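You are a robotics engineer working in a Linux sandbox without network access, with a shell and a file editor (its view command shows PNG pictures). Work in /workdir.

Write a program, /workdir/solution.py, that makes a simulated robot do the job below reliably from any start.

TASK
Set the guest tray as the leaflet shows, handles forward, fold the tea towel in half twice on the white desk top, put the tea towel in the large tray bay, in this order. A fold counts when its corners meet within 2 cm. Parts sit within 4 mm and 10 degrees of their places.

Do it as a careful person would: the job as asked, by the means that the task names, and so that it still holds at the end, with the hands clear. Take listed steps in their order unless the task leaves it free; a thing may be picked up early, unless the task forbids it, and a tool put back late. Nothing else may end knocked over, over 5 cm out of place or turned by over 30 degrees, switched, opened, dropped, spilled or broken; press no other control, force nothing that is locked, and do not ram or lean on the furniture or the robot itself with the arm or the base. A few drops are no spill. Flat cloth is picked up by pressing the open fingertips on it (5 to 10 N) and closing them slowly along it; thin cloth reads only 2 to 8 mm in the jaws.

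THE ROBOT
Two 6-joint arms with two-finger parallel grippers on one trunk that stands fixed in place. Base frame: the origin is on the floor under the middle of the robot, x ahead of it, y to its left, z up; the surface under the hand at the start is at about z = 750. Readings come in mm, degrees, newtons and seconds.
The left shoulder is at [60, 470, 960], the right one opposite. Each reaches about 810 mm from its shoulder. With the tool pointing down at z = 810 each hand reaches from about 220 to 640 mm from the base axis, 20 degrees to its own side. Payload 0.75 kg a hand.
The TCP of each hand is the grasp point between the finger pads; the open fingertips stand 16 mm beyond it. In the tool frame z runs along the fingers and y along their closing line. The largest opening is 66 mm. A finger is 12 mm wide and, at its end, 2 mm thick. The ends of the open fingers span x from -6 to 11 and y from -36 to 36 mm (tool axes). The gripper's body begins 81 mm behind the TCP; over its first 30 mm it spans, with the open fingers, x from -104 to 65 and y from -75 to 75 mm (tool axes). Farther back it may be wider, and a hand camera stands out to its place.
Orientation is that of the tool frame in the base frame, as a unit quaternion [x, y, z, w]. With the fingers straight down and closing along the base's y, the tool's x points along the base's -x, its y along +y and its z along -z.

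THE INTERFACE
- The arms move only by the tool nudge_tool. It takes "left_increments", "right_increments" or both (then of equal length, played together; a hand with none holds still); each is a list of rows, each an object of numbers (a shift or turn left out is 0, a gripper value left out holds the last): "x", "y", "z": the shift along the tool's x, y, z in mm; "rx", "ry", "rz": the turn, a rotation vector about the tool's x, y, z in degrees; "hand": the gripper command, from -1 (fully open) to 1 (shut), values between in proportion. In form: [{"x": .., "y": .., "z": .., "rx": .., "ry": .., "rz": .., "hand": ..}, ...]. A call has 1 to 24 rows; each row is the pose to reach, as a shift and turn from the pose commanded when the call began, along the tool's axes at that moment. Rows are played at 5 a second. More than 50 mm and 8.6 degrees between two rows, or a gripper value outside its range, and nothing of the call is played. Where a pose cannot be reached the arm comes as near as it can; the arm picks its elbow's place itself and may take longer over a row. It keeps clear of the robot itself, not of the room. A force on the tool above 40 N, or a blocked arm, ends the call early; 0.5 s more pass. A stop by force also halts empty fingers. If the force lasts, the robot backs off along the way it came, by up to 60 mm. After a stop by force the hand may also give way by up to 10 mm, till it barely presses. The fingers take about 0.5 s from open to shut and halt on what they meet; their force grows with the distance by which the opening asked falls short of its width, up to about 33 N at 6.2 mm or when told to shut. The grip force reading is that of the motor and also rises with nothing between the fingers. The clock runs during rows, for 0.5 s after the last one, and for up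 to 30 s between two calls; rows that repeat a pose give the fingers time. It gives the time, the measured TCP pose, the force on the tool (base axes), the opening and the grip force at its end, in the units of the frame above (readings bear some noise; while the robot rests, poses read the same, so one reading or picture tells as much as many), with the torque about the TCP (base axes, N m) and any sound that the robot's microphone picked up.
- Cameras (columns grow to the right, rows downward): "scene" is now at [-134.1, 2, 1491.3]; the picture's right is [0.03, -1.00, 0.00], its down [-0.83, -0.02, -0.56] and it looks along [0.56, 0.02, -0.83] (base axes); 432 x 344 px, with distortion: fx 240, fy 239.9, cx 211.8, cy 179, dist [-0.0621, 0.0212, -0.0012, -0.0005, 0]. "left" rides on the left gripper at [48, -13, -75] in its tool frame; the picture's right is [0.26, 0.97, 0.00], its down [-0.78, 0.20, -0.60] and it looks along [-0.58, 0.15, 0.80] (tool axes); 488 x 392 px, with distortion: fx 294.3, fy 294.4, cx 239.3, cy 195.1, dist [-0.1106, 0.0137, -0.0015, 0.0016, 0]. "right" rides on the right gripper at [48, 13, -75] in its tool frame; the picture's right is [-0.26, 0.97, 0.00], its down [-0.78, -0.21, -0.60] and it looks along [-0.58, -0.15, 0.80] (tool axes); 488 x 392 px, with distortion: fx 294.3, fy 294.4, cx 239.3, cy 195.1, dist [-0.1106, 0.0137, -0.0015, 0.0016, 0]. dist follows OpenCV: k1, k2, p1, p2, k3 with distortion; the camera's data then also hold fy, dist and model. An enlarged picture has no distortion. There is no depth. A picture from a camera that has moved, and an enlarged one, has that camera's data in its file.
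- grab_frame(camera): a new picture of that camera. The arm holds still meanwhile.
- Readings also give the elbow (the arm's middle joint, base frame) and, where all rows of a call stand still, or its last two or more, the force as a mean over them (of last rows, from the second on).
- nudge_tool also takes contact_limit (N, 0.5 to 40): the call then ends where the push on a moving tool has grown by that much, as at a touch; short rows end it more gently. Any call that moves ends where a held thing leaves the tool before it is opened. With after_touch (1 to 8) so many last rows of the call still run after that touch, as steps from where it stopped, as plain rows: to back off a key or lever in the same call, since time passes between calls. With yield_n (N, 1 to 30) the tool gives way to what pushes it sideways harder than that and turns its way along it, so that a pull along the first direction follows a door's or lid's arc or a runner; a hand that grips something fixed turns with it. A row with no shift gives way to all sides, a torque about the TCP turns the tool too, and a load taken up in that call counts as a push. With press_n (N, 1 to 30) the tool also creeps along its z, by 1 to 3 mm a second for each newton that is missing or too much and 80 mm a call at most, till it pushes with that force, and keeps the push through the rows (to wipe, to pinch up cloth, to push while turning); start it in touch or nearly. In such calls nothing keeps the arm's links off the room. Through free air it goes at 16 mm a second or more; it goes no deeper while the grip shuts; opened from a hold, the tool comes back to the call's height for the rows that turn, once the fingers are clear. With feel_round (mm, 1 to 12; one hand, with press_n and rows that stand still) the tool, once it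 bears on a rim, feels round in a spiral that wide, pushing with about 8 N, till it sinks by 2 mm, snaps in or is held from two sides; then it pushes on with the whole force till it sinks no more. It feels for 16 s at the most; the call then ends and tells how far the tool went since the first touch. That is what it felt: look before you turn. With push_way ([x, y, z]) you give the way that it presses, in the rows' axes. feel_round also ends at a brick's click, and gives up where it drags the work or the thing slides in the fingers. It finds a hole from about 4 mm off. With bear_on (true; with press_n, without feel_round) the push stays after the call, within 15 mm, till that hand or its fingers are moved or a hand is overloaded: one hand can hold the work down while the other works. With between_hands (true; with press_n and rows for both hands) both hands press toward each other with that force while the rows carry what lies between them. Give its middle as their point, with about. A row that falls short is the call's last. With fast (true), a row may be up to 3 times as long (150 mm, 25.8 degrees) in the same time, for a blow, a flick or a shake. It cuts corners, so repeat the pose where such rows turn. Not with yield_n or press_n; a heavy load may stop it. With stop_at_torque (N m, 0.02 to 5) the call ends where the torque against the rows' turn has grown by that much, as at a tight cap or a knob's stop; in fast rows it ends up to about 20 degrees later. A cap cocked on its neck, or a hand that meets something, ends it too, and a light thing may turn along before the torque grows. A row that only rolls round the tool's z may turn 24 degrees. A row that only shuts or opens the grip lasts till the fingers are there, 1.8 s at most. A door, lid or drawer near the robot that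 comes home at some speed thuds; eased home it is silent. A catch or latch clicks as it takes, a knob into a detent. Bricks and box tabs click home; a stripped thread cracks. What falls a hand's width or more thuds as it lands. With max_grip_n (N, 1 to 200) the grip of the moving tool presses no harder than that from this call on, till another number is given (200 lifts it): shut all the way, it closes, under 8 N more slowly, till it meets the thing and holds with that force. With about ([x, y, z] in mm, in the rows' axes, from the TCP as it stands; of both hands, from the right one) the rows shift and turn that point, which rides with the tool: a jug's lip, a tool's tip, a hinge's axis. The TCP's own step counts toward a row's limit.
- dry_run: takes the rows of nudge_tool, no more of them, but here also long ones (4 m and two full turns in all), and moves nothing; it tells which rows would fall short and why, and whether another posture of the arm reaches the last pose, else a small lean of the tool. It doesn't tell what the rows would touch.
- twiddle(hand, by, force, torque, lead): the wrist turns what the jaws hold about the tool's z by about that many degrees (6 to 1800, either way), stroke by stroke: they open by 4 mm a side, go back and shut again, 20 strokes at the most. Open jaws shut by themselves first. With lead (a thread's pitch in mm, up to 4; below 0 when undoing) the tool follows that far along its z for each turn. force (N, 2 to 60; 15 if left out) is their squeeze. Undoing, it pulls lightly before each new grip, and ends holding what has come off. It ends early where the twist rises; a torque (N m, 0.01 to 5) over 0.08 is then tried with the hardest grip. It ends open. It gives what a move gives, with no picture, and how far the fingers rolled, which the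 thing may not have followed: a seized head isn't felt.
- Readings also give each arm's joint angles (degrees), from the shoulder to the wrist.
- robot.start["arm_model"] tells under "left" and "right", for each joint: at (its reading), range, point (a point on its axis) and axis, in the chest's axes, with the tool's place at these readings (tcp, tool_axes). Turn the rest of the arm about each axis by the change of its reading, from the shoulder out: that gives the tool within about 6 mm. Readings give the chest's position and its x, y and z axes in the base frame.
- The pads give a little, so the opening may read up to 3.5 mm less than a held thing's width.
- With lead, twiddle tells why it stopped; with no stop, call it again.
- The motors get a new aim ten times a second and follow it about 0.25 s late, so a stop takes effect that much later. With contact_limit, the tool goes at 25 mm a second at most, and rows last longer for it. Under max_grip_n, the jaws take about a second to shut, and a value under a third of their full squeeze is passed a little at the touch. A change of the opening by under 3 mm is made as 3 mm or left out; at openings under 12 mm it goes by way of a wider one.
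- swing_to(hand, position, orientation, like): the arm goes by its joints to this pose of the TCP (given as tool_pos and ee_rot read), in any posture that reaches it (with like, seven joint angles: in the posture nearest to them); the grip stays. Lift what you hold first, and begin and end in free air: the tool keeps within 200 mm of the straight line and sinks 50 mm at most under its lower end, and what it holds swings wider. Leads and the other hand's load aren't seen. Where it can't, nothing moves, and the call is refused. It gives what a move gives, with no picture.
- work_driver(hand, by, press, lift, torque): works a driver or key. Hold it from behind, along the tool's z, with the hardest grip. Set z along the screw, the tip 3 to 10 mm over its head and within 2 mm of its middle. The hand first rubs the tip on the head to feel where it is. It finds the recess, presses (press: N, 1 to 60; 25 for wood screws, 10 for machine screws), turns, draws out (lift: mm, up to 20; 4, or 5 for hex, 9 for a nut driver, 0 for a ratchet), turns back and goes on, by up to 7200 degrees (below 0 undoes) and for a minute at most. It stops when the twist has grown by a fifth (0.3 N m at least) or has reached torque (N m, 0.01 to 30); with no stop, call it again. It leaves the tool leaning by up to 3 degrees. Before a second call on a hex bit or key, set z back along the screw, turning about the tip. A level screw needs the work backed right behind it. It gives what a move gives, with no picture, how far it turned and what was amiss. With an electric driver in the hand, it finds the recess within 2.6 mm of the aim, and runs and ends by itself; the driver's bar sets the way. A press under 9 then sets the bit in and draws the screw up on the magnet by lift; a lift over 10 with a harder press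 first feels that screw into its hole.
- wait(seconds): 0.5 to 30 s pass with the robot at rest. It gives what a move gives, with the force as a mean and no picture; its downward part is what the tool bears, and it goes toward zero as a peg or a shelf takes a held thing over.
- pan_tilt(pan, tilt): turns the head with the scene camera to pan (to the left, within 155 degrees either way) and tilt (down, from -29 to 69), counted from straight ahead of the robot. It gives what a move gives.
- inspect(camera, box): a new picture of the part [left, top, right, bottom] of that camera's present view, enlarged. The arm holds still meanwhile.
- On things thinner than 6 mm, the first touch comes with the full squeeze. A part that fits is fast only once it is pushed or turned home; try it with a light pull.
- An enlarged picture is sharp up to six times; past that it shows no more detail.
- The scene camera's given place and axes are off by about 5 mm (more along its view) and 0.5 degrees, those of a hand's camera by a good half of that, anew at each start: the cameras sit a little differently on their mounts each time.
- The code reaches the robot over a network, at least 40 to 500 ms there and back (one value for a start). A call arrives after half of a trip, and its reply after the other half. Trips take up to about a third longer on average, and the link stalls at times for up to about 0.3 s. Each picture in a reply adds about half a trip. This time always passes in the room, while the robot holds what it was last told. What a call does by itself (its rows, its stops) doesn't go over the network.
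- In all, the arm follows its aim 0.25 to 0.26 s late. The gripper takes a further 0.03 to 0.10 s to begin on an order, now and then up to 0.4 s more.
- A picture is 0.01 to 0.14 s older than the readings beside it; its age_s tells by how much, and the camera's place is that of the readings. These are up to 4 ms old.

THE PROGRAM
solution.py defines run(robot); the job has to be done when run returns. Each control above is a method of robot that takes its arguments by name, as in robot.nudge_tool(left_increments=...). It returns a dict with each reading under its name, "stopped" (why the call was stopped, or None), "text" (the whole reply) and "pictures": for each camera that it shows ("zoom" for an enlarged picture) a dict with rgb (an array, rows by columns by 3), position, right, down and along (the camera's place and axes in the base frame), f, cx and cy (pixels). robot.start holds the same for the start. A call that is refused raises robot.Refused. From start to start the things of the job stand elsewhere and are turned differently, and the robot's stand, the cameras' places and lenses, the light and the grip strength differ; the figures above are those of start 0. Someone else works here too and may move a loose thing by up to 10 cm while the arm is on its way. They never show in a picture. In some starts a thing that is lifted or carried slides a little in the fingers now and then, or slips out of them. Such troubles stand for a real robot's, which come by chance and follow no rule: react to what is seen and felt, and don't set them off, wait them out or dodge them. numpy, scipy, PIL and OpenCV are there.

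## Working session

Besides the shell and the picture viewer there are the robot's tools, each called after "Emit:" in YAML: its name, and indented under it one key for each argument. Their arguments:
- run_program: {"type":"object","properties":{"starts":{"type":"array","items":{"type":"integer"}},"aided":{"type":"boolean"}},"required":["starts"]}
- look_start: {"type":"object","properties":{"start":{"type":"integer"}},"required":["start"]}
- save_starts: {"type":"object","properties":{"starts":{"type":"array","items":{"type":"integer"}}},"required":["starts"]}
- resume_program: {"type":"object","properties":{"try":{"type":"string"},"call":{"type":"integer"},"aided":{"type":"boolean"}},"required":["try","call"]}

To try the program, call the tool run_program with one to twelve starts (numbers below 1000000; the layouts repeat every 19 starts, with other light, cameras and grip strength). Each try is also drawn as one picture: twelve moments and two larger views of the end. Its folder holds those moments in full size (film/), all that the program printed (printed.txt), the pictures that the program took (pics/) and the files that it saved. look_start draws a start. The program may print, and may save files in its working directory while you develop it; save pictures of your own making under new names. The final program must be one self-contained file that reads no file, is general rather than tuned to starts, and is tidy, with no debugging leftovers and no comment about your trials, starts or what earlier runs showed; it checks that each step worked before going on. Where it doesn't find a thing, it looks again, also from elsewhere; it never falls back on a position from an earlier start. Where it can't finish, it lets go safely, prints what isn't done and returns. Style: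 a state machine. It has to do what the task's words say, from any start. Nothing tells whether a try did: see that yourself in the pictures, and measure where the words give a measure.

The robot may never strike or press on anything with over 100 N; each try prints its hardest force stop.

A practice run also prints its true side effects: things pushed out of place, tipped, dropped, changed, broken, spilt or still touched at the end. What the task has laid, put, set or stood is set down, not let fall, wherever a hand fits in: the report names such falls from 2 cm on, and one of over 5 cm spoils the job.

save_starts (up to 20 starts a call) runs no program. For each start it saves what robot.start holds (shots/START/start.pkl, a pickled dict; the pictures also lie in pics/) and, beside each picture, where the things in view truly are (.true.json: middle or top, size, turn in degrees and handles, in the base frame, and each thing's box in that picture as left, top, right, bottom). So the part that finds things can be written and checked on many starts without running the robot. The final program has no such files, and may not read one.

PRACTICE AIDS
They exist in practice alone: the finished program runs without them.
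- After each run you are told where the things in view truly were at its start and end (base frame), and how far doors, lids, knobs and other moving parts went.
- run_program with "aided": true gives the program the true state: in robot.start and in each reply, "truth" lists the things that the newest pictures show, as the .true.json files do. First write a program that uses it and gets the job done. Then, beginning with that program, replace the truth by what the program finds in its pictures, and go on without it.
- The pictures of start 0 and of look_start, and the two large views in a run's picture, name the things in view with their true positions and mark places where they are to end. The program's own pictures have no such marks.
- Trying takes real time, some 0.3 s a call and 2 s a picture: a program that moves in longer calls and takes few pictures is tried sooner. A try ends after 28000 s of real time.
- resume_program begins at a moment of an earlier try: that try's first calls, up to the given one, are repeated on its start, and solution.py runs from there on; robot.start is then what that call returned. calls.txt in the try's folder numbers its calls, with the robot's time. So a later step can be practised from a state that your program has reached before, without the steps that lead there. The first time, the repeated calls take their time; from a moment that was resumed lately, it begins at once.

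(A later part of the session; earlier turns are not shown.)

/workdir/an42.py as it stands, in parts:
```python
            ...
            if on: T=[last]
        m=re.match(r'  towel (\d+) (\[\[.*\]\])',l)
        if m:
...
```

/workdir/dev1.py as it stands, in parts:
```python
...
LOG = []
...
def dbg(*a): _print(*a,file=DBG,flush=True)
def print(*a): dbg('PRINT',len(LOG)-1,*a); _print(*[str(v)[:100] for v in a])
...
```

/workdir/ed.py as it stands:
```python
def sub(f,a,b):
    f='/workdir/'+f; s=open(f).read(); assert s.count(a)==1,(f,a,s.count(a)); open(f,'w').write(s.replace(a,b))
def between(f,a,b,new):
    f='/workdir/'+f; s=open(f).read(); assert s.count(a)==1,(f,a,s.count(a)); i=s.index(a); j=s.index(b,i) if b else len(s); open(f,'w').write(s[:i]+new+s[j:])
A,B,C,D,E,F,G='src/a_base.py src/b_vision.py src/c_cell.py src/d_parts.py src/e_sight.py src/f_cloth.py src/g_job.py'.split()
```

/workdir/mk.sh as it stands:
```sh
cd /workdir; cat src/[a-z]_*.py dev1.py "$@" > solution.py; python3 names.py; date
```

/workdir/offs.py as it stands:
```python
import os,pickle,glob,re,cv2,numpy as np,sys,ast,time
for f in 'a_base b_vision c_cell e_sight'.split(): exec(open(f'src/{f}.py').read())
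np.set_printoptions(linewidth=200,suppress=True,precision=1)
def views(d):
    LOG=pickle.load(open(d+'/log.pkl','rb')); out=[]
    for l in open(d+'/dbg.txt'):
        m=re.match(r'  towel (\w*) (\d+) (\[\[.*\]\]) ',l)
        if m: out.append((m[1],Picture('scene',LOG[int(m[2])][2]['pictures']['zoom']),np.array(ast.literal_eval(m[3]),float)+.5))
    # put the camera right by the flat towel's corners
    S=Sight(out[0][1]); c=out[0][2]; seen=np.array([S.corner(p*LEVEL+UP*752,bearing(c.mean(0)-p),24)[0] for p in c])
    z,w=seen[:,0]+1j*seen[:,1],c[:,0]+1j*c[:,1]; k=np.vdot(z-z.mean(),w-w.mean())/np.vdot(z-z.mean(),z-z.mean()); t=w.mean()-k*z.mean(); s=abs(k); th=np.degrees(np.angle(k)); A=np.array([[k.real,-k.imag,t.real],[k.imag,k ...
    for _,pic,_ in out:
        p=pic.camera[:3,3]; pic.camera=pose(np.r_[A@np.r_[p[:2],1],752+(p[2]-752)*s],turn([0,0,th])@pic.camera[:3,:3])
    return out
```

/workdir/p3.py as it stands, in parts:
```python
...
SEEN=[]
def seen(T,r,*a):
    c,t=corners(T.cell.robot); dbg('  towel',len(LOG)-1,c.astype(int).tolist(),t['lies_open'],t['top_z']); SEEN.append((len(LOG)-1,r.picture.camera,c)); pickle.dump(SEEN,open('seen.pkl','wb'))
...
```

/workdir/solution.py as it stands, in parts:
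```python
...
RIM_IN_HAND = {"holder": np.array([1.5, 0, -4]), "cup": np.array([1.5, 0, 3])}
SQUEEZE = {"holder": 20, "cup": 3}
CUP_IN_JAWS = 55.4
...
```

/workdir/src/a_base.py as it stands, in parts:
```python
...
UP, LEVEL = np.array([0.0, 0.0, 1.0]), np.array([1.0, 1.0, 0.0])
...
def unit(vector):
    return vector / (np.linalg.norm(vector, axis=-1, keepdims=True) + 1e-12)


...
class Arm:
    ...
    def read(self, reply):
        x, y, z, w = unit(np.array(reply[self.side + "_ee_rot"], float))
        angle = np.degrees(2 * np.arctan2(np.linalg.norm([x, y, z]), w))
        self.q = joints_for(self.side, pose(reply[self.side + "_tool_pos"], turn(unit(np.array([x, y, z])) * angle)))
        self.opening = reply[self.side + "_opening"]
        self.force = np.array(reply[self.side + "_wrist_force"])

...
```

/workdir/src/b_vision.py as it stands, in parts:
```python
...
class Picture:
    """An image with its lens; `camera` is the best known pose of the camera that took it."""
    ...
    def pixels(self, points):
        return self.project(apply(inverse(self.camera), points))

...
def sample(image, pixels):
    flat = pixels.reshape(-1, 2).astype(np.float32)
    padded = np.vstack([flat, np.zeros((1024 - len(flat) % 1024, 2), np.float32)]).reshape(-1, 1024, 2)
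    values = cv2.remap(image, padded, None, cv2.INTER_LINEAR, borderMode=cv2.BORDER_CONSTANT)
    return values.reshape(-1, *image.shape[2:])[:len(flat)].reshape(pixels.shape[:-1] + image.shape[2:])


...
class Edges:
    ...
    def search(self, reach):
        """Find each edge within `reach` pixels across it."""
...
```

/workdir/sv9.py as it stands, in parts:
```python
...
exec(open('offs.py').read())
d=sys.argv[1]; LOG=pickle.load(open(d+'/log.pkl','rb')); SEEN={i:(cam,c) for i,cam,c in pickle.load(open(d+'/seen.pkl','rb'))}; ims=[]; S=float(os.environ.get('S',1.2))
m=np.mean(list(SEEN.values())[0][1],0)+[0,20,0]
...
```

```bash
cd /workdir && cat > an52.py <<'E'
import glob,re,ast,numpy as np,pickle,cv2
np.set_printoptions(linewidth=200,suppress=True,precision=1)
rows=[]
for d in sorted(glob.glob('runs/0[34]*/dbg.txt')):
    T=open(d).read().split('\n')
    for k,l in enumerate(T):
        if l.startswith('STEP carry_middle'):
            s0=[x for x in T[:k] if x.startswith('SURVEY')][-1]; c0=np.array(ast.literal_eval(re.search(r'\[\[.*\]\]',s0)[0]),float)
            seg=[]
            for x in T[k+1:]:
                seg.append(x)
                if x.startswith('SURVEY') or x.startswith('STEP'): break
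            tw=[np.array(ast.literal_eval(re.search(r'\[\[.*\]\]',x)[0]),float) for x in seg if x.startswith('  towel')]
            ho=[np.array(re.search(r'\[(.*)\]',x)[1].split(),float) for x in seg if x.startswith('    hold')]
            pr=[x for x in seg if x.startswith('    pressed')]
            if len(tw)<4: continue
            u=c0[2]-c0[1]; u[2]=0; L=np.linalg.norm(u); u/=L; R=np.array([u[:2],[-u[1],u[0]]]).T
            f=lambda w:w[...,:2]@R
            p=f(ho[0]-(c0[1]+c0[2])/2); mv=f(tw[0]-c0)
            po=np.array(re.search(r'\[(.*)\]',pr[0])[1].split(),float)
            rows.append((d[5:-8],p,ho[0][2],mv[1,0],mv[2,0],po,float(pr[0].split()[-1]),int(pr[0].split()[1]),f(tw[-1][2]-tw[-1][3])))
            break
pickle.dump(rows,open('v/m.pkl','wb'))
im=np.full((500,1200,3),255,np.uint8)
for r in rows:
    x,y=int(400+r[1][0]*22),int(420-r[1][1]*22); V=r[4]<-8 or r[3]>9
    cv2.putText(im,'%d'%-r[4],(x,y),0,.4,(0,0,255) if V else (0,0,0),1)
    if V: print(r)
for a in range(-15,36,5): cv2.putText(im,str(a),(400+a*22,495),0,.4,(255,0,0),1)
for a in range(0,19,3): cv2.putText(im,str(a),(2,420-a*22),0,.4,(255,0,0),1)
cv2.imwrite('v/a.png',im)
E
python3 an52.py
```

```text
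('035_start420', array([ 8.8, 12.6]), np.float64(752.7), np.float64(3.9784058267052345), np.float64(-13.038331814223243), array([ 1.3, -1.4,  1.7]), -0.7, 29, array([-210.4, -162.5]))
('035_start424', array([11.4,  6.2]), np.float64(752.6), np.float64(11.68344061146977), np.float64(-3.00540978981146), array([ 1.1, -0.2,  1.5]), -0.4, 29, array([-160.4, -205.9]))
('037_start464', array([23. , 15.8]), np.float64(753.2), np.float64(5.567146846499839), np.float64(-11.949173995660924), array([ 1.7, -0.9,  2.2]), -0.1, 41, array([-181.7, -161.7]))
('039_start495', array([18.5,  9.4]), np.float64(750.5), np.float64(3.2826449903218533), np.float64(-9.625098486221084), array([-0.1,  0.2, -0.7]), -0.9, 29, array([-175.9, -177.3]))
('041_start534', array([19.5,  6.1]), np.float64(750.4), np.float64(4.980801025959477), np.float64(-12.031140465690273), array([ 2.8, -1.1, -0.4]), -0.5, 30, array([ -99.3, -110.8]))
('042_start564', array([30.1, 13.9]), np.float64(750.4), np.float64(3.3823065648023953), np.float64(-13.258161974228964), array([ 0.1, -0.7, -0.9]), -0.4, 29, array([-188.4, -154.5]))
('043_start576', array([32. , 12.1]), np.float64(750.6), np.float64(3.6554226014945455), np.float64(-9.93967930485131), array([ 0.1, -1.6, -0.1]), -0.7, 261, array([-101.1, -145.2]))
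```

View /workdir/v/a.png

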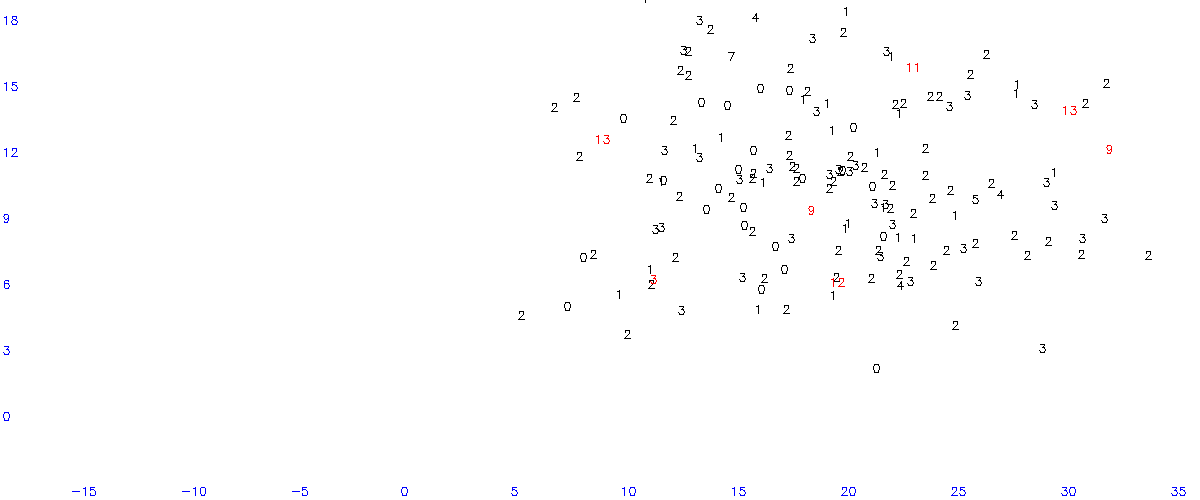

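```bash
cd /workdir && cat > sv10.py <<'E'
exec(open('offs.py').read())
import re
ims=[]; S=1.0; K=int(os.environ.get('K',0))
for name in sys.argv[1:]:
    d='runs/'+name.replace('/','_start'); LOG=pickle.load(open(d+'/log.pkl','rb')); SEEN={i:(cam,c) for i,cam,c in pickle.load(open(d+'/seen.pkl','rb'))}
    T=open(d+'/dbg.txt').read().split('STEP carry_middle')[1]; i=int(re.findall(r'  towel (\d+)',T)[K])
    pic=Picture('scene',LOG[i][2]['pictures']['zoom']); pic.camera,c=SEEN[i]; u=unit((c[3]-c[0])*LEVEL); v=np.cross(UP,u); m=(c[0]+c[3])/2-v*185
    s,t=np.meshgrid(np.arange(220,-220,-S*1.1),np.arange(145,-145,-S*1.1),indexing='ij'); pts=m+s[...,None]*u+t[...,None]*v; pts[...,2]=754
    rgb=sample(pic.rgb,pic.pixels(pts)); im=np.clip(rgb*150/np.median(rgb[rgb>0]),0,255).astype(np.uint8)[:,:,::-1].copy(); cv2.putText(im,name,(3,12),0,.4,(0,0,255),1); ims.append(im)
n=6; ims+=[ims[0]*0]*(-len(ims)%n)
cv2.imwrite('v/a.png',np.vstack([np.hstack(ims[k:k+n]) for k in range(0,len(ims),n)]))
E
python3 sv10.py 035/420 037/464 039/495 041/534 042/564 043/576 043/570 043/572 043/573 043/575 043/582 043/587
```

```text
(no output)
```

View /workdir/v/a.png

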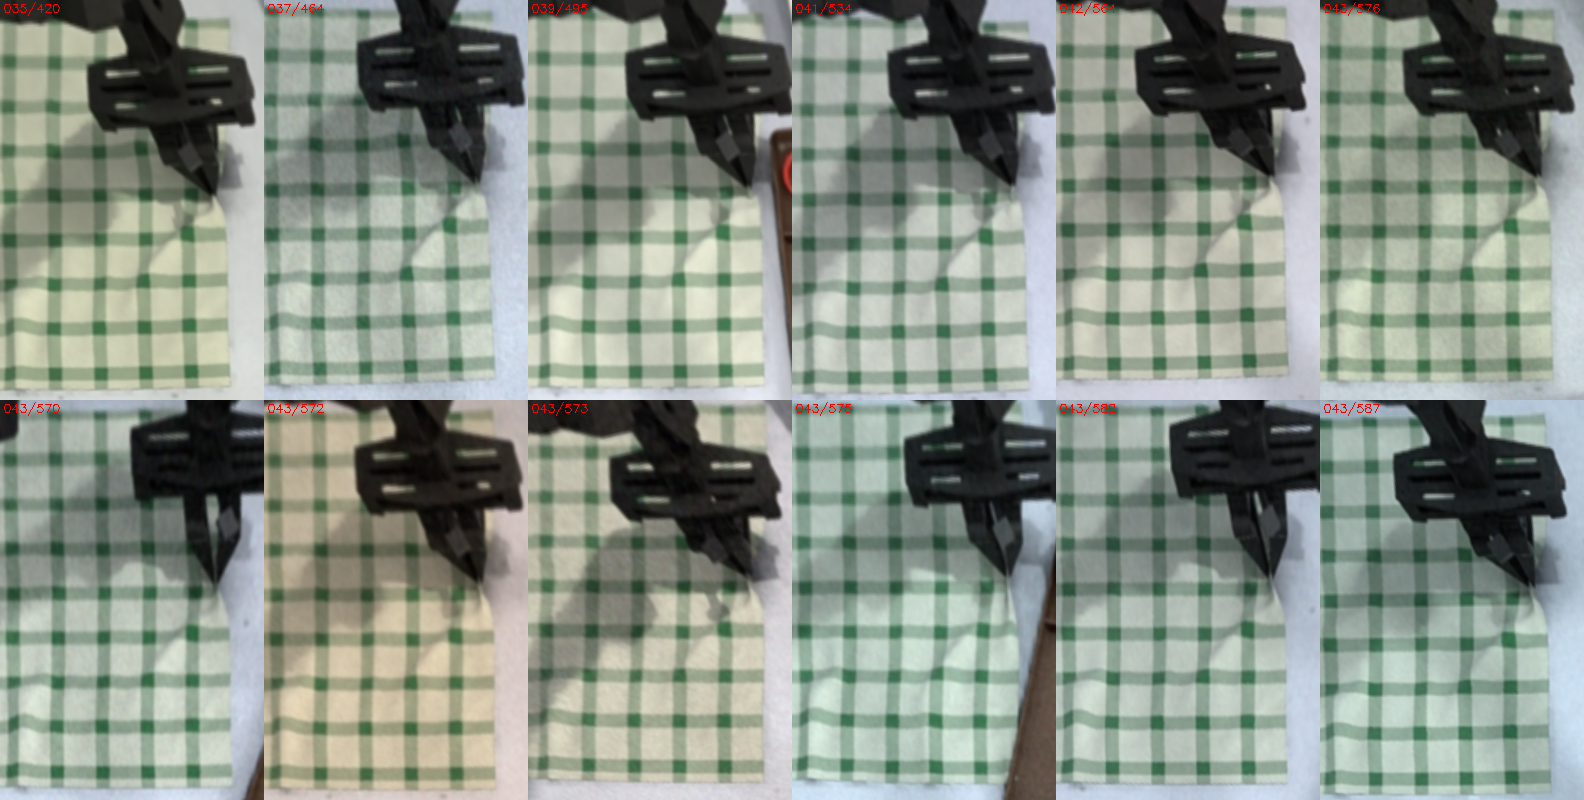

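```bash
cd /workdir && python3 - <<'E'
from ed import *
sub(D,'SQUEEZE = {"holder": 20, "cup": 3}','SQUEEZE = {"holder": 4, "cup": 3}')
E
cat > p6.py <<'E'
def prepare(J): J.check_towel=lambda:None
E
sh mk.sh p3.py p5.py p6.py; grep -c . solution.py
```

```text
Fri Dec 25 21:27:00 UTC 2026
1545
```

Emit:
run_program:
  starts: [588,12,471,576,572,474,7,14]
  aided: true

```text
start 588: the program ran to its end; ended at 637 s after 344 calls; force stops 0; side effects: none; picture: runs/044_start588/film.png
truly, at the start (base frame, mm): guest tray middle [406.0, 33.0, 760.0], turned -89.0 degrees; red cup holder middle [474.0, -191.0, 776.0], turned -31.0 degrees; small white cup middle [341.0, -314.0, 786.0], turned 82.0 degrees; yellow cup holder middle [294.0, -195.0, 776.0], turned 180.0 degrees; small white cup middle [402.0, -420.0, 780.0], turned -105.0 degrees; green cup holder middle [505.0, -434.0, 770.0], turned 142.0 degrees; small white cup middle [458.0, -300.0, 786.0], turned -90.0 degrees; blue cup holder middle [376.0, -195.0, 776.0], turned 180.0 degrees; small white cup middle [540.0, -300.0, 786.0], turned -90.0 degrees; tea towel middle [474.0, 395.0, 751.0], its own corners [[294.0, 572.0, 752.0], [245.0, 281.0, 751.0], [657.0, 217.0, 754.0], [701.0, 511.0, 752.0]], 99% lying open; white desk top top [507.0, 34.0, 750.0], turned -90.0 degrees; large tray bay top [352.0, 32.0, 755.0], turned -89.0 degrees; cup board middle [414.0, -250.0, 753.0], turned -90.0 degrees; tray leaflet middle [691.0, -55.0, 883.0], turned -90.0 degrees
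truly, at the end (base frame, mm): guest tray middle [406.0, 33.0, 760.0], turned -89.0 degrees; red cup holder middle [510.0, 138.0, 775.0], turned -93.0 degrees; small white cup middle [522.0, 0.0, 789.0], turned -167.0 degrees; yellow cup holder middle [510.0, 69.0, 775.0], turned -89.0 degrees; small white cup middle [523.0, -69.0, 789.0], turned -166.0 degrees; green cup holder middle [511.0, 0.0, 775.0], turned -89.0 degrees; small white cup middle [520.0, 69.0, 789.0], turned -83.0 degrees; blue cup holder middle [512.0, -69.0, 775.0], turned -89.0 degrees; small white cup middle [521.0, 137.0, 789.0], turned -28.0 degrees; tea towel middle [474.0, 395.0, 751.0], its own corners [[294.0, 572.0, 752.0], [245.0, 281.0, 751.0], [657.0, 217.0, 754.0], [701.0, 511.0, 752.0]], 99% lying open; white desk top top [507.0, 34.0, 750.0], turned -90.0 degrees; large tray bay top [352.0, 32.0, 755.0], turned -89.0 degrees; cup board middle [414.0, -250.0, 753.0], turned -90.0 degrees
g: the white cup is not where it was
Not done: folding the towel, putting the towel in the large bay
gap 511
real 1100 cpu 40

start 12: the program ran to its end; ended at 651 s after 349 calls; force stops 0; side effects: none; picture: runs/044_start12/film.png
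truly, at the start (base frame, mm): guest tray middle [403.0, 24.0, 760.0], turned -91.0 degrees; red cup holder middle [435.0, -192.0, 776.0], turned -179.0 degrees; small white cup middle [292.0, -403.0, 780.0], turned 45.0 degrees; yellow cup holder middle [271.0, -194.0, 776.0], turned -179.0 degrees; small white cup middle [394.0, -293.0, 786.0], turned -80.0 degrees; green cup holder middle [517.0, -191.0, 776.0], turned -179.0 degrees; small white cup middle [459.0, -427.0, 780.0], turned -161.0 degrees; blue cup holder middle [353.0, -193.0, 776.0], turned -179.0 degrees; small white cup middle [497.0, -279.0, 786.0], turned 87.0 degrees; tea towel middle [527.0, 429.0, 751.0], its own corners [[290.0, 517.0, 752.0], [364.0, 232.0, 751.0], [767.0, 341.0, 754.0], [686.0, 628.0, 752.0]], 99% lying open; white desk top top [507.0, 34.0, 750.0], turned -90.0 degrees; large tray bay top [349.0, 24.0, 755.0], turned -91.0 degrees; cup board middle [392.0, -247.0, 753.0], turned -89.0 degrees; tray leaflet middle [705.0, -74.0, 883.0], turned -92.0 degrees
truly, at the end (base frame, mm): guest tray middle [404.0, 24.0, 760.0], turned -91.0 degrees; red cup holder middle [510.0, 126.0, 775.0], turned -93.0 degrees; small white cup middle [518.0, -81.0, 789.0], turned -34.0 degrees; yellow cup holder middle [509.0, 57.0, 775.0], turned -91.0 degrees; small white cup middle [520.0, 56.0, 789.0], turned 16.0 degrees; green cup holder middle [507.0, -12.0, 775.0], turned -90.0 degrees; small white cup middle [518.0, -12.0, 789.0], turned -30.0 degrees; blue cup holder middle [507.0, -80.0, 775.0], turned -91.0 degrees; small white cup middle [521.0, 125.0, 789.0], turned 150.0 degrees; tea towel middle [527.0, 429.0, 751.0], its own corners [[290.0, 517.0, 752.0], [364.0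, 232.0, 751.0], [767.0, 341.0, 754.0], [686.0, 628.0, 752.0]], 99% lying open; white desk top top [507.0, 34.0, 750.0], turned -90.0 degrees; large tray bay top [349.0, 24.0, 755.0], turned -91.0 degrees; cup board middle [392.0, -247.0, 753.0], turned -89.0 degrees
g: the white cup is not where it was
Not done: folding the towel, putting the towel in the large bay
gap 510
real 1193 cpu 42

start 471: the program ran to its end; ended at 632 s after 312 calls; force stops 0; side effects: none; picture: runs/044_start471/film.png
truly, at the start (base frame, mm): guest tray middle [403.0, 18.0, 760.0], turned -89.0 degrees; red cup holder middle [458.0, -195.0, 776.0], turned -180.0 degrees; small white cup middle [485.0, -422.0, 780.0], turned -79.0 degrees; yellow cup holder middle [294.0, -195.0, 776.0], turned -180.0 degrees; small white cup middle [355.0, -329.0, 786.0], turned 89.0 degrees; green cup holder middle [540.0, -195.0, 776.0], turned -180.0 degrees; small white cup middle [458.0, -300.0, 786.0], turned -90.0 degrees; blue cup holder middle [376.0, -195.0, 776.0], turned -180.0 degrees; small white cup middle [540.0, -300.0, 786.0], turned -90.0 degrees; tea towel middle [546.0, 355.0, 751.0], its own corners [[322.0, 473.0, 752.0], [359.0, 180.0, 751.0], [772.0, 237.0, 754.0], [729.0, 532.0, 752.0]], 99% lying open; white desk top top [507.0, 35.0, 750.0], turned -90.0 degrees; large tray bay top [348.0, 17.0, 755.0], turned -89.0 degrees; cup board middle [414.0, -250.0, 753.0], turned -90.0 degrees; tray leaflet middle [703.0, -63.0, 883.0], turned -90.0 degrees
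truly, at the end (base frame, mm): guest tray middle [403.0, 18.0, 760.0], turned -89.0 degrees; red cup holder middle [505.0, 125.0, 775.0], turned -90.0 degrees; small white cup middle [520.0, -83.0, 789.0], turned -130.0 degrees; yellow cup holder middle [507.0, 55.0, 775.0], turned -89.0 degrees; small white cup middle [520.0, -14.0, 789.0], turned -140.0 degrees; green cup holder middle [509.0, -14.0, 775.0], turned -90.0 degrees; small white cup middle [518.0, 54.0, 789.0], turned -140.0 degrees; blue cup holder middle [510.0, -83.0, 775.0], turned -89.0 degrees; small white cup middle [516.0, 125.0, 789.0], turned -19.0 degrees; tea towel middle [546.0, 355.0, 751.0], its own corners [[322.0, 473.0, 752.0], [359.0, 180.0, 751.0], [772.0, 237.0, 754.0], [729.0, 532.0, 752.0]], 99% lying open; white desk top top [507.0, 35.0, 750.0], turned -90.0 degrees; large tray bay top [349.0, 17.0, 755.0], turned -89.0 degrees; cup board middle [414.0, -250.0, 753.0], turned -90.0 degrees
Not done: folding the towel, putting the towel in the large bay
gap 511
real 1208 cpu 37

start 576: the program ran to its end; ended at 758 s after 414 calls; force stops 0; side effects: none; picture: runs/044_start576/film.png
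truly, at the start (base frame, mm): guest tray middle [364.0, -30.0, 760.0], turned -90.0 degrees; red cup holder middle [281.0, -451.0, 770.0], turned 72.0 degrees; small white cup middle [244.0, -350.0, 786.0], turned -90.0 degrees; yellow cup holder middle [244.0, -245.0, 776.0], turned 180.0 degrees; small white cup middle [384.0, -339.0, 786.0], turned 169.0 degrees; green cup holder middle [439.0, -239.0, 776.0], turned 54.0 degrees; small white cup middle [450.0, -468.0, 780.0], turned 2.0 degrees; blue cup holder middle [326.0, -245.0, 776.0], turned 180.0 degrees; small white cup middle [666.0, -360.0, 780.0], turned -66.0 degrees; tea towel middle [487.0, 371.0, 751.0], its own corners [[303.0, 545.0, 752.0], [260.0, 253.0, 751.0], [673.0, 196.0, 754.0], [712.0, 491.0, 752.0]], 99% lying open; white desk top top [457.0, -16.0, 750.0], turned -90.0 degrees; large tray bay top [309.0, -30.0, 755.0], turned -90.0 degrees; cup board middle [364.0, -300.0, 753.0], turned -90.0 degrees; tray leaflet middle [648.0, -92.0, 883.0], turned -88.0 degrees
truly, at the end (base frame, mm): guest tray middle [364.0, -30.0, 760.0], turned -90.0 degrees; red cup holder middle [469.0, 73.0, 775.0], turned -90.0 degrees; small white cup middle [480.0, -64.0, 789.0], turned 140.0 degrees; yellow cup holder middle [468.0, 5.0, 775.0], turned -89.0 degrees; small white cup middle [480.0, 73.0, 789.0], turned -80.0 degrees; green cup holder middle [469.0, -65.0, 775.0], turned -88.0 degrees; small white cup middle [478.0, -134.0, 789.0], turned -57.0 degrees; blue cup holder middle [468.0, -134.0, 775.0], turned -90.0 degrees; small white cup middle [479.0, 5.0, 789.0], turned -37.0 degrees; tea towel middle [487.0, 371.0, 751.0], its own corners [[303.0, 545.0, 752.0], [260.0,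 253.0, 751.0], [673.0, 196.0, 754.0], [712.0, 491.0, 752.0]], 99% lying open; white desk top top [457.0, -16.0, 750.0], turned -90.0 degrees; large tray bay top [310.0, -30.0, 755.0], turned -90.0 degrees; cup board middle [364.0, -300.0, 753.0], turned -90.0 degrees
Not done: folding the towel, putting the towel in the large bay
gap 511
real 1376 cpu 48

start 572: the program ran to its end; ended at 679 s after 332 calls; force stops 0; side effects: none; picture: runs/044_start572/film.png
truly, at the start (base frame, mm): guest tray middle [408.0, 26.0, 760.0], turned -93.0 degrees; red cup holder middle [467.0, -189.0, 776.0], turned -179.0 degrees; small white cup middle [305.0, -298.0, 786.0], turned -89.0 degrees; yellow cup holder middle [303.0, -193.0, 776.0], turned -179.0 degrees; small white cup middle [296.0, -388.0, 780.0], turned -143.0 degrees; green cup holder middle [467.0, -397.0, 770.0], turned -1.0 degrees; small white cup middle [583.0, -402.0, 780.0], turned 150.0 degrees; blue cup holder middle [385.0, -191.0, 776.0], turned -179.0 degrees; small white cup middle [386.0, -290.0, 786.0], turned -3.0 degrees; tea towel middle [519.0, 411.0, 751.0], its own corners [[313.0, 558.0, 752.0], [311.0, 263.0, 751.0], [728.0, 264.0, 754.0], [725.0, 561.0, 752.0]], 99% lying open; white desk top top [507.0, 34.0, 750.0], turned -90.0 degrees; large tray bay top [353.0, 29.0, 755.0], turned -93.0 degrees; cup board middle [424.0, -245.0, 753.0], turned -89.0 degrees; tray leaflet middle [699.0, -60.0, 883.0], turned -90.0 degrees
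truly, at the end (base frame, mm): guest tray middle [408.0, 26.0, 760.0], turned -93.0 degrees; red cup holder middle [519.0, 123.0, 775.0], turned -94.0 degrees; small white cup middle [525.0, 52.0, 789.0], turned -93.0 degrees; yellow cup holder middle [514.0, 53.0, 775.0], turned -93.0 degrees; small white cup middle [516.0, -83.0, 789.0], turned 117.0 degrees; green cup holder middle [510.0, -13.0, 775.0], turned -98.0 degrees; small white cup middle [521.0, -15.0, 789.0], turned 160.0 degrees; blue cup holder middle [506.0, -83.0, 775.0], turned -93.0 degrees; small white cup middle [530.0, 123.0, 789.0], turned -79.0 degrees; tea towel middle [519.0, 411.0, 751.0], its own corners [[313.0, 558.0, 752.0], [311.0, 263.0, 751.0], [728.0, 264.0, 754.0], [725.0, 561.0, 752.0]], 99% lying open; white desk top top [507.0, 34.0, 750.0], turned -90.0 degrees; large tray bay top [353.0, 29.0, 755.0], turned -93.0 degrees; cup board middle [424.0, -245.0, 753.0], turned -89.0 degrees
g: the path is beyond the reach of the right arm
Not done: folding the towel, putting the towel in the large bay
gap 510
real 1225 cpu 40

start 474: the program ran to its end; ended at 617 s after 315 calls; force stops 0; side effects: none; picture: runs/044_start474/film.png
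truly, at the start (base frame, mm): guest tray middle [406.0, 33.0, 760.0], turned -89.0 degrees; red cup holder middle [474.0, -191.0, 776.0], turned -31.0 degrees; small white cup middle [341.0, -314.0, 786.0], turned 82.0 degrees; yellow cup holder middle [294.0, -195.0, 776.0], turned 180.0 degrees; small white cup middle [402.0, -420.0, 780.0], turned -105.0 degrees; green cup holder middle [505.0, -434.0, 770.0], turned 142.0 degrees; small white cup middle [458.0, -300.0, 786.0], turned -90.0 degrees; blue cup holder middle [376.0, -195.0, 776.0], turned 180.0 degrees; small white cup middle [540.0, -300.0, 786.0], turned -90.0 degrees; tea towel middle [474.0, 395.0, 751.0], its own corners [[294.0, 572.0, 752.0], [245.0, 281.0, 751.0], [657.0, 217.0, 754.0], [701.0, 511.0, 752.0]], 99% lying open; white desk top top [507.0, 34.0, 750.0], turned -90.0 degrees; large tray bay top [352.0, 32.0, 755.0], turned -89.0 degrees; cup board middle [414.0, -250.0, 753.0], turned -90.0 degrees; tray leaflet middle [691.0, -55.0, 883.0], turned -90.0 degrees
truly, at the end (base frame, mm): guest tray middle [406.0, 33.0, 760.0], turned -89.0 degrees; red cup holder middle [511.0, 138.0, 775.0], turned -90.0 degrees; small white cup middle [522.0, 1.0, 789.0], turned -168.0 degrees; yellow cup holder middle [511.0, 69.0, 775.0], turned -90.0 degrees; small white cup middle [523.0, -70.0, 789.0], turned -166.0 degrees; green cup holder middle [511.0, 1.0, 775.0], turned -90.0 degrees; small white cup middle [522.0, 70.0, 789.0], turned 2.0 degrees; blue cup holder middle [513.0, -69.0, 775.0], turned -90.0 degrees; small white cup middle [521.0, 138.0, 789.0], turned -30.0 degrees; tea towel middle [474.0, 395.0, 751.0], its own corners [[294.0, 572.0, 752.0], [245.0, 281.0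, 751.0], [657.0, 217.0, 754.0], [701.0, 511.0, 752.0]], 99% lying open; white desk top top [507.0, 34.0, 750.0], turned -90.0 degrees; large tray bay top [352.0, 32.0, 755.0], turned -89.0 degrees; cup board middle [414.0, -250.0, 753.0], turned -90.0 degrees
Not done: folding the towel, putting the towel in the large bay
gap 511
real 1146 cpu 37

start 7: the program ran to its end; ended at 767 s after 366 calls; force stops 0; side effects: none; picture: runs/044_start7/film.png
truly, at the start (base frame, mm): guest tray middle [400.0, 49.0, 760.0], turned -93.0 degrees; red cup holder middle [450.0, -175.0, 776.0], turned 179.0 degrees; small white cup middle [455.0, -429.0, 780.0], turned 83.0 degrees; yellow cup holder middle [287.0, -172.0, 776.0], turned 179.0 degrees; small white cup middle [458.0, -267.0, 786.0], turned -6.0 degrees; green cup holder middle [643.0, -411.0, 770.0], turned 89.0 degrees; small white cup middle [542.0, -251.0, 786.0], turned 152.0 degrees; blue cup holder middle [365.0, -169.0, 776.0], turned 9.0 degrees; small white cup middle [546.0, -170.0, 786.0], turned -87.0 degrees; tea towel middle [496.0, 405.0, 751.0], its own corners [[340.0, 605.0, 752.0], [253.0, 323.0, 751.0], [653.0, 204.0, 754.0], [735.0, 490.0, 752.0]], 99% lying open; white desk top top [507.0, 34.0, 750.0], turned -90.0 degrees; large tray bay top [346.0, 52.0, 755.0], turned -93.0 degrees; cup board middle [405.0, -229.0, 753.0], turned -91.0 degrees
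truly, at the end (base frame, mm): guest tray middle [400.0, 49.0, 760.0], turned -93.0 degrees; red cup holder middle [509.0, 148.0, 775.0], turned -95.0 degrees; small white cup middle [510.0, -60.0, 789.0], turned 14.0 degrees; yellow cup holder middle [506.0, 78.0, 775.0], turned -93.0 degrees; small white cup middle [514.0, 9.0, 789.0], turned 94.0 degrees; green cup holder middle [503.0, 10.0, 775.0], turned -94.0 degrees; small white cup middle [517.0, 77.0, 789.0], turned -157.0 degrees; blue cup holder middle [499.0, -59.0, 775.0], turned -94.0 degrees; small white cup middle [519.0, 147.0, 789.0], turned -76.0 degrees; tea towel middle [496.0, 405.0, 751.0], its own corners [[340.0, 605.0, 752.0], [253.0, 323.0, 751.0], [653.0, 204.0, 754.0], [735.0, 490.0, 752.0]], 99% lying open; white desk top top [507.0, 34.0, 750.0], turned -90.0 degrees; large tray bay top [346.0, 52.0, 755.0], turned -93.0 degrees; cup board middle [405.0, -229.0, 753.0], turned -91.0 degrees
g: the yellow holder is not where it was
Not done: folding the towel, putting the towel in the large bay
gap 510
real 1359 cpu 43

start 14: the program ran to its end; ended at 728 s after 348 calls; force stops 0; side effects: none; picture: runs/044_start14/film.png
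truly, at the start (base frame, mm): guest tray middle [405.0, 44.0, 760.0], turned -86.0 degrees; red cup holder middle [446.0, -180.0, 776.0], turned -177.0 degrees; small white cup middle [288.0, -294.0, 786.0], turned -87.0 degrees; yellow cup holder middle [343.0, -185.0, 776.0], turned -99.0 degrees; small white cup middle [455.0, -279.0, 786.0], turned 162.0 degrees; green cup holder middle [528.0, -176.0, 776.0], turned -177.0 degrees; small white cup middle [708.0, -313.0, 780.0], turned -93.0 degrees; blue cup holder middle [361.0, -444.0, 770.0], turned 46.0 degrees; small white cup middle [545.0, -400.0, 780.0], turned -147.0 degrees; tea towel middle [484.0, 404.0, 751.0], its own corners [[312.0, 589.0, 752.0], [250.0, 301.0, 751.0], [659.0, 218.0, 754.0], [716.0, 510.0, 752.0]], 99% lying open; white desk top top [507.0, 35.0, 750.0], turned -90.0 degrees; large tray bay top [350.0, 40.0, 755.0], turned -86.0 degrees; cup board middle [405.0, -237.0, 753.0], turned -87.0 degrees; tray leaflet middle [704.0, -42.0, 883.0], turned -91.0 degrees
truly, at the end (base frame, mm): guest tray middle [405.0, 44.0, 760.0], turned -86.0 degrees; red cup holder middle [503.0, 154.0, 775.0], turned -87.0 degrees; small white cup middle [522.0, 17.0, 789.0], turned -167.0 degrees; yellow cup holder middle [507.0, 84.0, 775.0], turned -87.0 degrees; small white cup middle [514.0, 154.0, 789.0], turned -73.0 degrees; green cup holder middle [511.0, 16.0, 775.0], turned -86.0 degrees; small white cup middle [518.0, 85.0, 789.0], turned -22.0 degrees; blue cup holder middle [516.0, -53.0, 775.0], turned -86.0 degrees; small white cup middle [526.0, -53.0, 789.0], turned -47.0 degrees; tea towel middle [484.0, 404.0, 751.0], its own corners [[312.0, 589.0, 752.0], [250.0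, 301.0, 751.0], [659.0, 218.0, 754.0], [716.0, 510.0, 752.0]], 99% lying open; white desk top top [507.0, 35.0, 750.0], turned -90.0 degrees; large tray bay top [350.0, 40.0, 755.0], turned -86.0 degrees; cup board middle [405.0, -237.0, 753.0], turned -87.0 degrees
Not done: folding the towel, putting the towel in the large bay
gap 511
real 1301 cpu 40
```

```bash
cd /workdir; python3 - <<'E'
import glob,re,numpy as np,pickle
for d in sorted(glob.glob('/workdir/runs/04[34]*/log.pkl')):
    L=pickle.load(open(d,'rb')); out=[]; ref=None; hop=0
    for i,(n,k,r) in enumerate(L):
        if n!='nudge_tool': continue
        side='left' if 'left_increments' in k else 'right'
        x,y,z,w=r[side+'_ee_rot']; from scipy.spatial.transform import Rotation as Ro; R=Ro.from_quat([x,y,z,w]).as_matrix(); p=np.array(r[side+'_tool_pos'])
        held=35<r[side+'_opening']<60 and r[side+'_finger_force']>1.5
        T=[t for t in r.get('truth') or [] if 'cup' in t['name'] and 'board' not in t['name']]
        if not held or not T: ref=None; continue
        t=min(T,key=lambda t:np.linalg.norm(t['centre']-p)); dz=t['centre'][2]-p[2]
        if ref is None: hop+=1; ref=(dz,t['tilt'],r[side+'_opening'],r['clock']); n0=i; continue
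        if (abs(dz-ref[0])>4.5 or abs(t['tilt']-ref[1])>5) : out.append(f"hop{hop}:{t['name'].split()[-1]} +{i-n0} t{r['clock']:.0f} dz{dz-ref[0]:.0f} tilt{t['tilt']} op{r[side+'_opening']-ref[2]:.1f}"); ref=(dz,t['tilt'],r[side+'_opening'],r['clock'])
    print(d.split('/')[3],hop,out)
E
grep -n -B14 -A12 "beyond the reach" runs/044_start572/dbg.txt | cut -c1-200
```

```text
043_start570 13 ['hop4:holder +9 t276 dz-2 tilt8 op-0.3', 'hop5:holder +3 t306 dz1 tilt0 op0.0', 'hop6:holder +3 t354 dz-0 tilt7 op0.0', 'hop6:holder +6 t361 dz1 tilt0 op0.0', 'hop11:cup +3 t612 dz-4 tilt20 op-2.3', 'hop11:cup +4 t616 dz-6 tilt1 op0.0', 'hop12:cup +3 t662 dz-3 tilt10 op-3.4', 'hop12:cup +4 t665 dz-3 tilt1 op0.0']
043_start572 19 ['hop3:holder +3 t194 dz3 tilt1 op0.0', 'hop5:holder +7 t296 dz1 tilt8 op-0.4', 'hop6:holder +3 t326 dz1 tilt0 op0.0', 'hop7:holder +5 t379 dz5 tilt1 op0.0', 'hop8:holder +3 t414 dz0 tilt0 op0.0']
043_start573 11 ['hop5:holder +3 t355 dz1 tilt13 op0.0', 'hop5:holder +4 t359 dz-5 tilt1 op0.0']
043_start575 15 ['hop5:holder +3 t331 dz9 tilt1 op0.0', 'hop9:cup +3 t548 dz2 tilt6 op-1.4', 'hop9:cup +4 t552 dz2 tilt0 op0.0']
043_start576 10 ['hop1:holder +3 t106 dz4 tilt13 op-0.3', 'hop1:holder +4 t110 dz2 tilt1 op-1.2', 'hop3:holder +3 t197 dz-1 tilt13 op0.0', 'hop3:holder +4 t201 dz0 tilt1 op0.0', 'hop5:holder +3 t283 dz1 tilt13 op-0.6', 'hop5:holder +4 t289 dz0 tilt1 op0.0', 'hop7:cup +2 t365 dz2 tilt14 op0.0', 'hop7:cup +3 t369 dz-1 tilt2 op0.0']
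043_start578 12 ['hop4:holder +8 t262 dz1 tilt6 op-0.6', 'hop5:holder +3 t318 dz0 tilt0 op0.0', 'hop6:holder +3 t363 dz1 tilt6 op-0.2', 'hop8:cup +3 t461 dz1 tilt8 op-3.2', 'hop8:cup +4 t465 dz1 tilt0 op0.0', 'hop11:cup +3 t602 dz2 tilt7 op-0.8', 'hop11:cup +4 t606 dz1 tilt1 op0.0']
043_start579 10 ['hop7:cup +3 t393 dz-3 tilt9 op-3.1', 'hop7:cup +4 t396 dz-5 tilt1 op0.0', 'hop10:cup +7 t523 dz-5 tilt1 op-1.8']
043_start582 11 ['hop9:cup +3 t489 dz2 tilt13 op-2.1', 'hop9:cup +4 t493 dz0 tilt0 op0.0', 'hop10:cup +3 t538 dz-0 tilt7 op-3.9', 'hop10:cup +4 t541 dz1 tilt0 op0.0']
043_start584 11 ['hop5:holder +3 t284 dz-5 tilt0 op0.0', 'hop6:holder +3 t323 dz-0 tilt6 op0.0', 'hop6:holder +4 t327 dz-2 tilt0 op0.0']
043_start586 16 ['hop4:holder +7 t298 dz0 tilt7 op0.0', 'hop5:holder +3 t331 dz-1 tilt0 op0.0', 'hop13:cup +3 t727 dz0 tilt9 op-0.6']
043_start587 13 ['hop4:holder +9 t248 dz0 tilt7 op-0.8', 'hop5:holder +3 t272 dz2 tilt0 op0.0']
043_start588 2 []
044_start12 13 ['hop2:holder +9 t156 dz3 tilt8 op-0.6', 'hop3:holder +3 t182 dz1 tilt0 op0.0', 'hop6:holder +3 t296 dz1 tilt0 op0.0', 'hop12:cup +3 t585 dz1 tilt6 op-3.7', 'hop12:cup +6 t591 dz0 tilt0 op0.0']
044_start14 17 ['hop5:holder +3 t302 dz-5 tilt0 op0.0', 'hop6:holder +3 t343 dz1 tilt8 op0.4', 'hop6:holder +6 t350 dz2 tilt0 op-1.2', 'hop17:cup +5 t703 dz-5 tilt0 op0.0']
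044_start471 13 ['hop4:holder +9 t260 dz-0 tilt9 op-1.2', 'hop10:cup +5 t518 dz-5 tilt1 op-4.4', 'hop11:cup +2 t560 dz-2 tilt11 op0.0', 'hop11:cup +3 t564 dz-2 tilt1 op0.0']
044_start474 12 ['hop5:holder +3 t284 dz5 tilt10 op0.0', 'hop5:holder +4 t288 dz-1 tilt0 op0.0', 'hop8:cup +3 t423 dz6 tilt3 op-4.5', 'hop11:cup +3 t555 dz4 tilt13 op-1.4', 'hop11:cup +4 t558 dz1 tilt1 op0.0']
044_start572 19 ['hop5:holder +3 t299 dz5 tilt1 op-0.2', 'hop13:cup +4 t514 dz-5 tilt0 op0.0']
044_start576 20 ['hop1:holder +3 t105 dz3 tilt12 op0.0', 'hop1:holder +4 t109 dz-3 tilt0 op0.0', 'hop2:holder +7 t158 dz1 tilt8 op-0.3', 'hop3:holder +3 t182 dz1 tilt0 op0.0', 'hop4:holder +3 t227 dz-1 tilt13 op0.0', 'hop4:holder +4 t231 dz0 tilt1 op0.0', 'hop5:holder +9 t280 dz3 tilt9 op-0.6', 'hop6:holder +3 t305 dz1 tilt0 op0.0', 'hop6:holder +7 t311 dz1 tilt8 op-0.4', 'hop7:holder +3 t336 dz1 tilt0 op0.0', 'hop8:holder +3 t376 dz1 tilt13 op-0.3', 'hop8:holder +4 t382 dz1 tilt1 op0.0', 'hop9:holder +7 t428 dz2 tilt7 op-1.0', 'hop10:holder +3 t452 dz1 tilt0 op0.0', 'hop11:cup +3 t493 dz2 tilt14 op-1.6', 'hop11:cup +4 t497 dz-0 tilt1 op0.0', 'hop19:holder +3 t688 dz1 tilt0 op0.0']
044_start588 12 ['hop5:holder +3 t274 dz5 tilt11 op0.0', 'hop5:holder +4 t278 dz-1 tilt0 op0.0', 'hop11:cup +3 t573 dz4 tilt12 op-0.3', 'hop11:cup +4 t576 dz0 tilt0 op0.0', 'hop12:cup +2 t616 dz5 tilt0 op0.0']
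044_start7 14 ['hop3:holder +1 t222 dz-2 tilt9 op0.6', 'hop3:holder +7 t234 dz0 tilt3 op0.0']
205- plan white cup [ 309.8 -296.7  754.3] 0 cost 4.2 right lean 34 turn 110 to [527.4  57.2 759. ] -60
206-   learn 233 right 2 missed ['blue ring'] jump [0.1 0.4 0. ] [ 0.  -0.  -0.1] jit 0.9
207-  look white cup est-true [ 4.8  1.3 -1.7] handle 179 tilt true 0 est [-0. -0.] z 756.0 votes 0.0
208- plan white cup [ 309.8 -296.7  754.3] 0 cost 4.2 right lean 34 turn 110 to [527.4  57.2 759. ] -60
209-    jaws 234 66 66.0
210-   learn 236 right 1 missed ['blue ring', 'blue holder'] jump [ 0.  -0.   0.1] [ 0. -0. -0.] jit 0.3
211-  look white cup est-true [ 4.7  0.3 -0.8] handle 179 tilt true 0 est [-0.8  0.3] z 756.0 votes 0.0
212-    settle 237 [0.2 0.9 0.4] F [-1.6 -0.4 -0.9]
213-    settle 238 [-0.6  0.1 -0.2] F [ 0.2  0.6 -0.4]
214-    jaws 239 0 51.2
215-   learn 241 right 1 missed [] jump [-0. -0.  0.] [ 0. -0. -0.] jit 0.0
216-  in hand rim [1.6 1.  0.4] axis [-29.6  -0.1 -49. ] h [ 14.5 -54.7  -8.6] est-true [1.9 2.6 1.2] handle 178 tilt true 4 est [1.3 3.8] z 785.0 votes 3.0
217-   learn 243 right 4 missed ['red holder'] jump [ 0.1 -0.   0.1] [ 0. -0.  0.] jit 0.3
218-  in hand rim [ 2.2  0.1 -1.1] axis [-29.2   0.3 -49.3] h [ 14.4 -54.7  -8.8] est-true [2.2 3.3 1.4] handle 178 tilt true 0 est [ 0.3 -0.3] z 810.0 votes 3.0
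219:PRINT 243 g: the path is beyond the reach of the right arm
220-   learn 245 right 2 missed ['red holder'] jump [-0. -0.  0.] [ 0.  0. -0.] jit 0.2
221-  in hand rim [ 2.2  0.3 -0.8] axis [-29.2   0.2 -49.3] h [ 14.4 -54.8  -8.8] est-true [2.5 4.2 1.9] handle 178 tilt true 1 est [ 0.9 -0.6] z 843.0 votes 3.0
222-   learn 247 right 3 missed ['red holder', 'white cup'] jump [0.  0.1 0.1] [-0.  0.  0.] jit 0.4
223-  in hand rim [ 2.6  0.3 -1.3] axis [-29.2   0.4 -49.3] h [ 15.  -54.5  -9.3] est-true [2.3 2.5 0.1] handle 177 tilt true 0 est [-0.2 -0.1] z 784.0 votes 3.0
224-    settle 249 [-0.2  0.8 -0.2] F [-2.6 -1.4  0.3]
225-    settle 250 [ 0.9 -0.3 -0.1] F [-1.7 -1.8 -0.7]
226-    jaws 251 66 66.0
227-    settle 252 [0.8 0.2 1. ] F [ 1.6  1.1 -1. ]
228-   learn 254 right 5 missed ['red holder'] jump [-0.   0.1  0. ] [-0.  0. -0.] jit 0.3
229-  look white cup est-true [ 3.   1.7 -0.4] handle 177 tilt true 0 est [-0.9 -0.1] z 755.0 votes 3.0
230-STATE check_tray 254 526
231-   learn 257 scene 8 missed ['red holder'] jump [0. 0. 0.] [0. 0. 0.] jit 0.1
```

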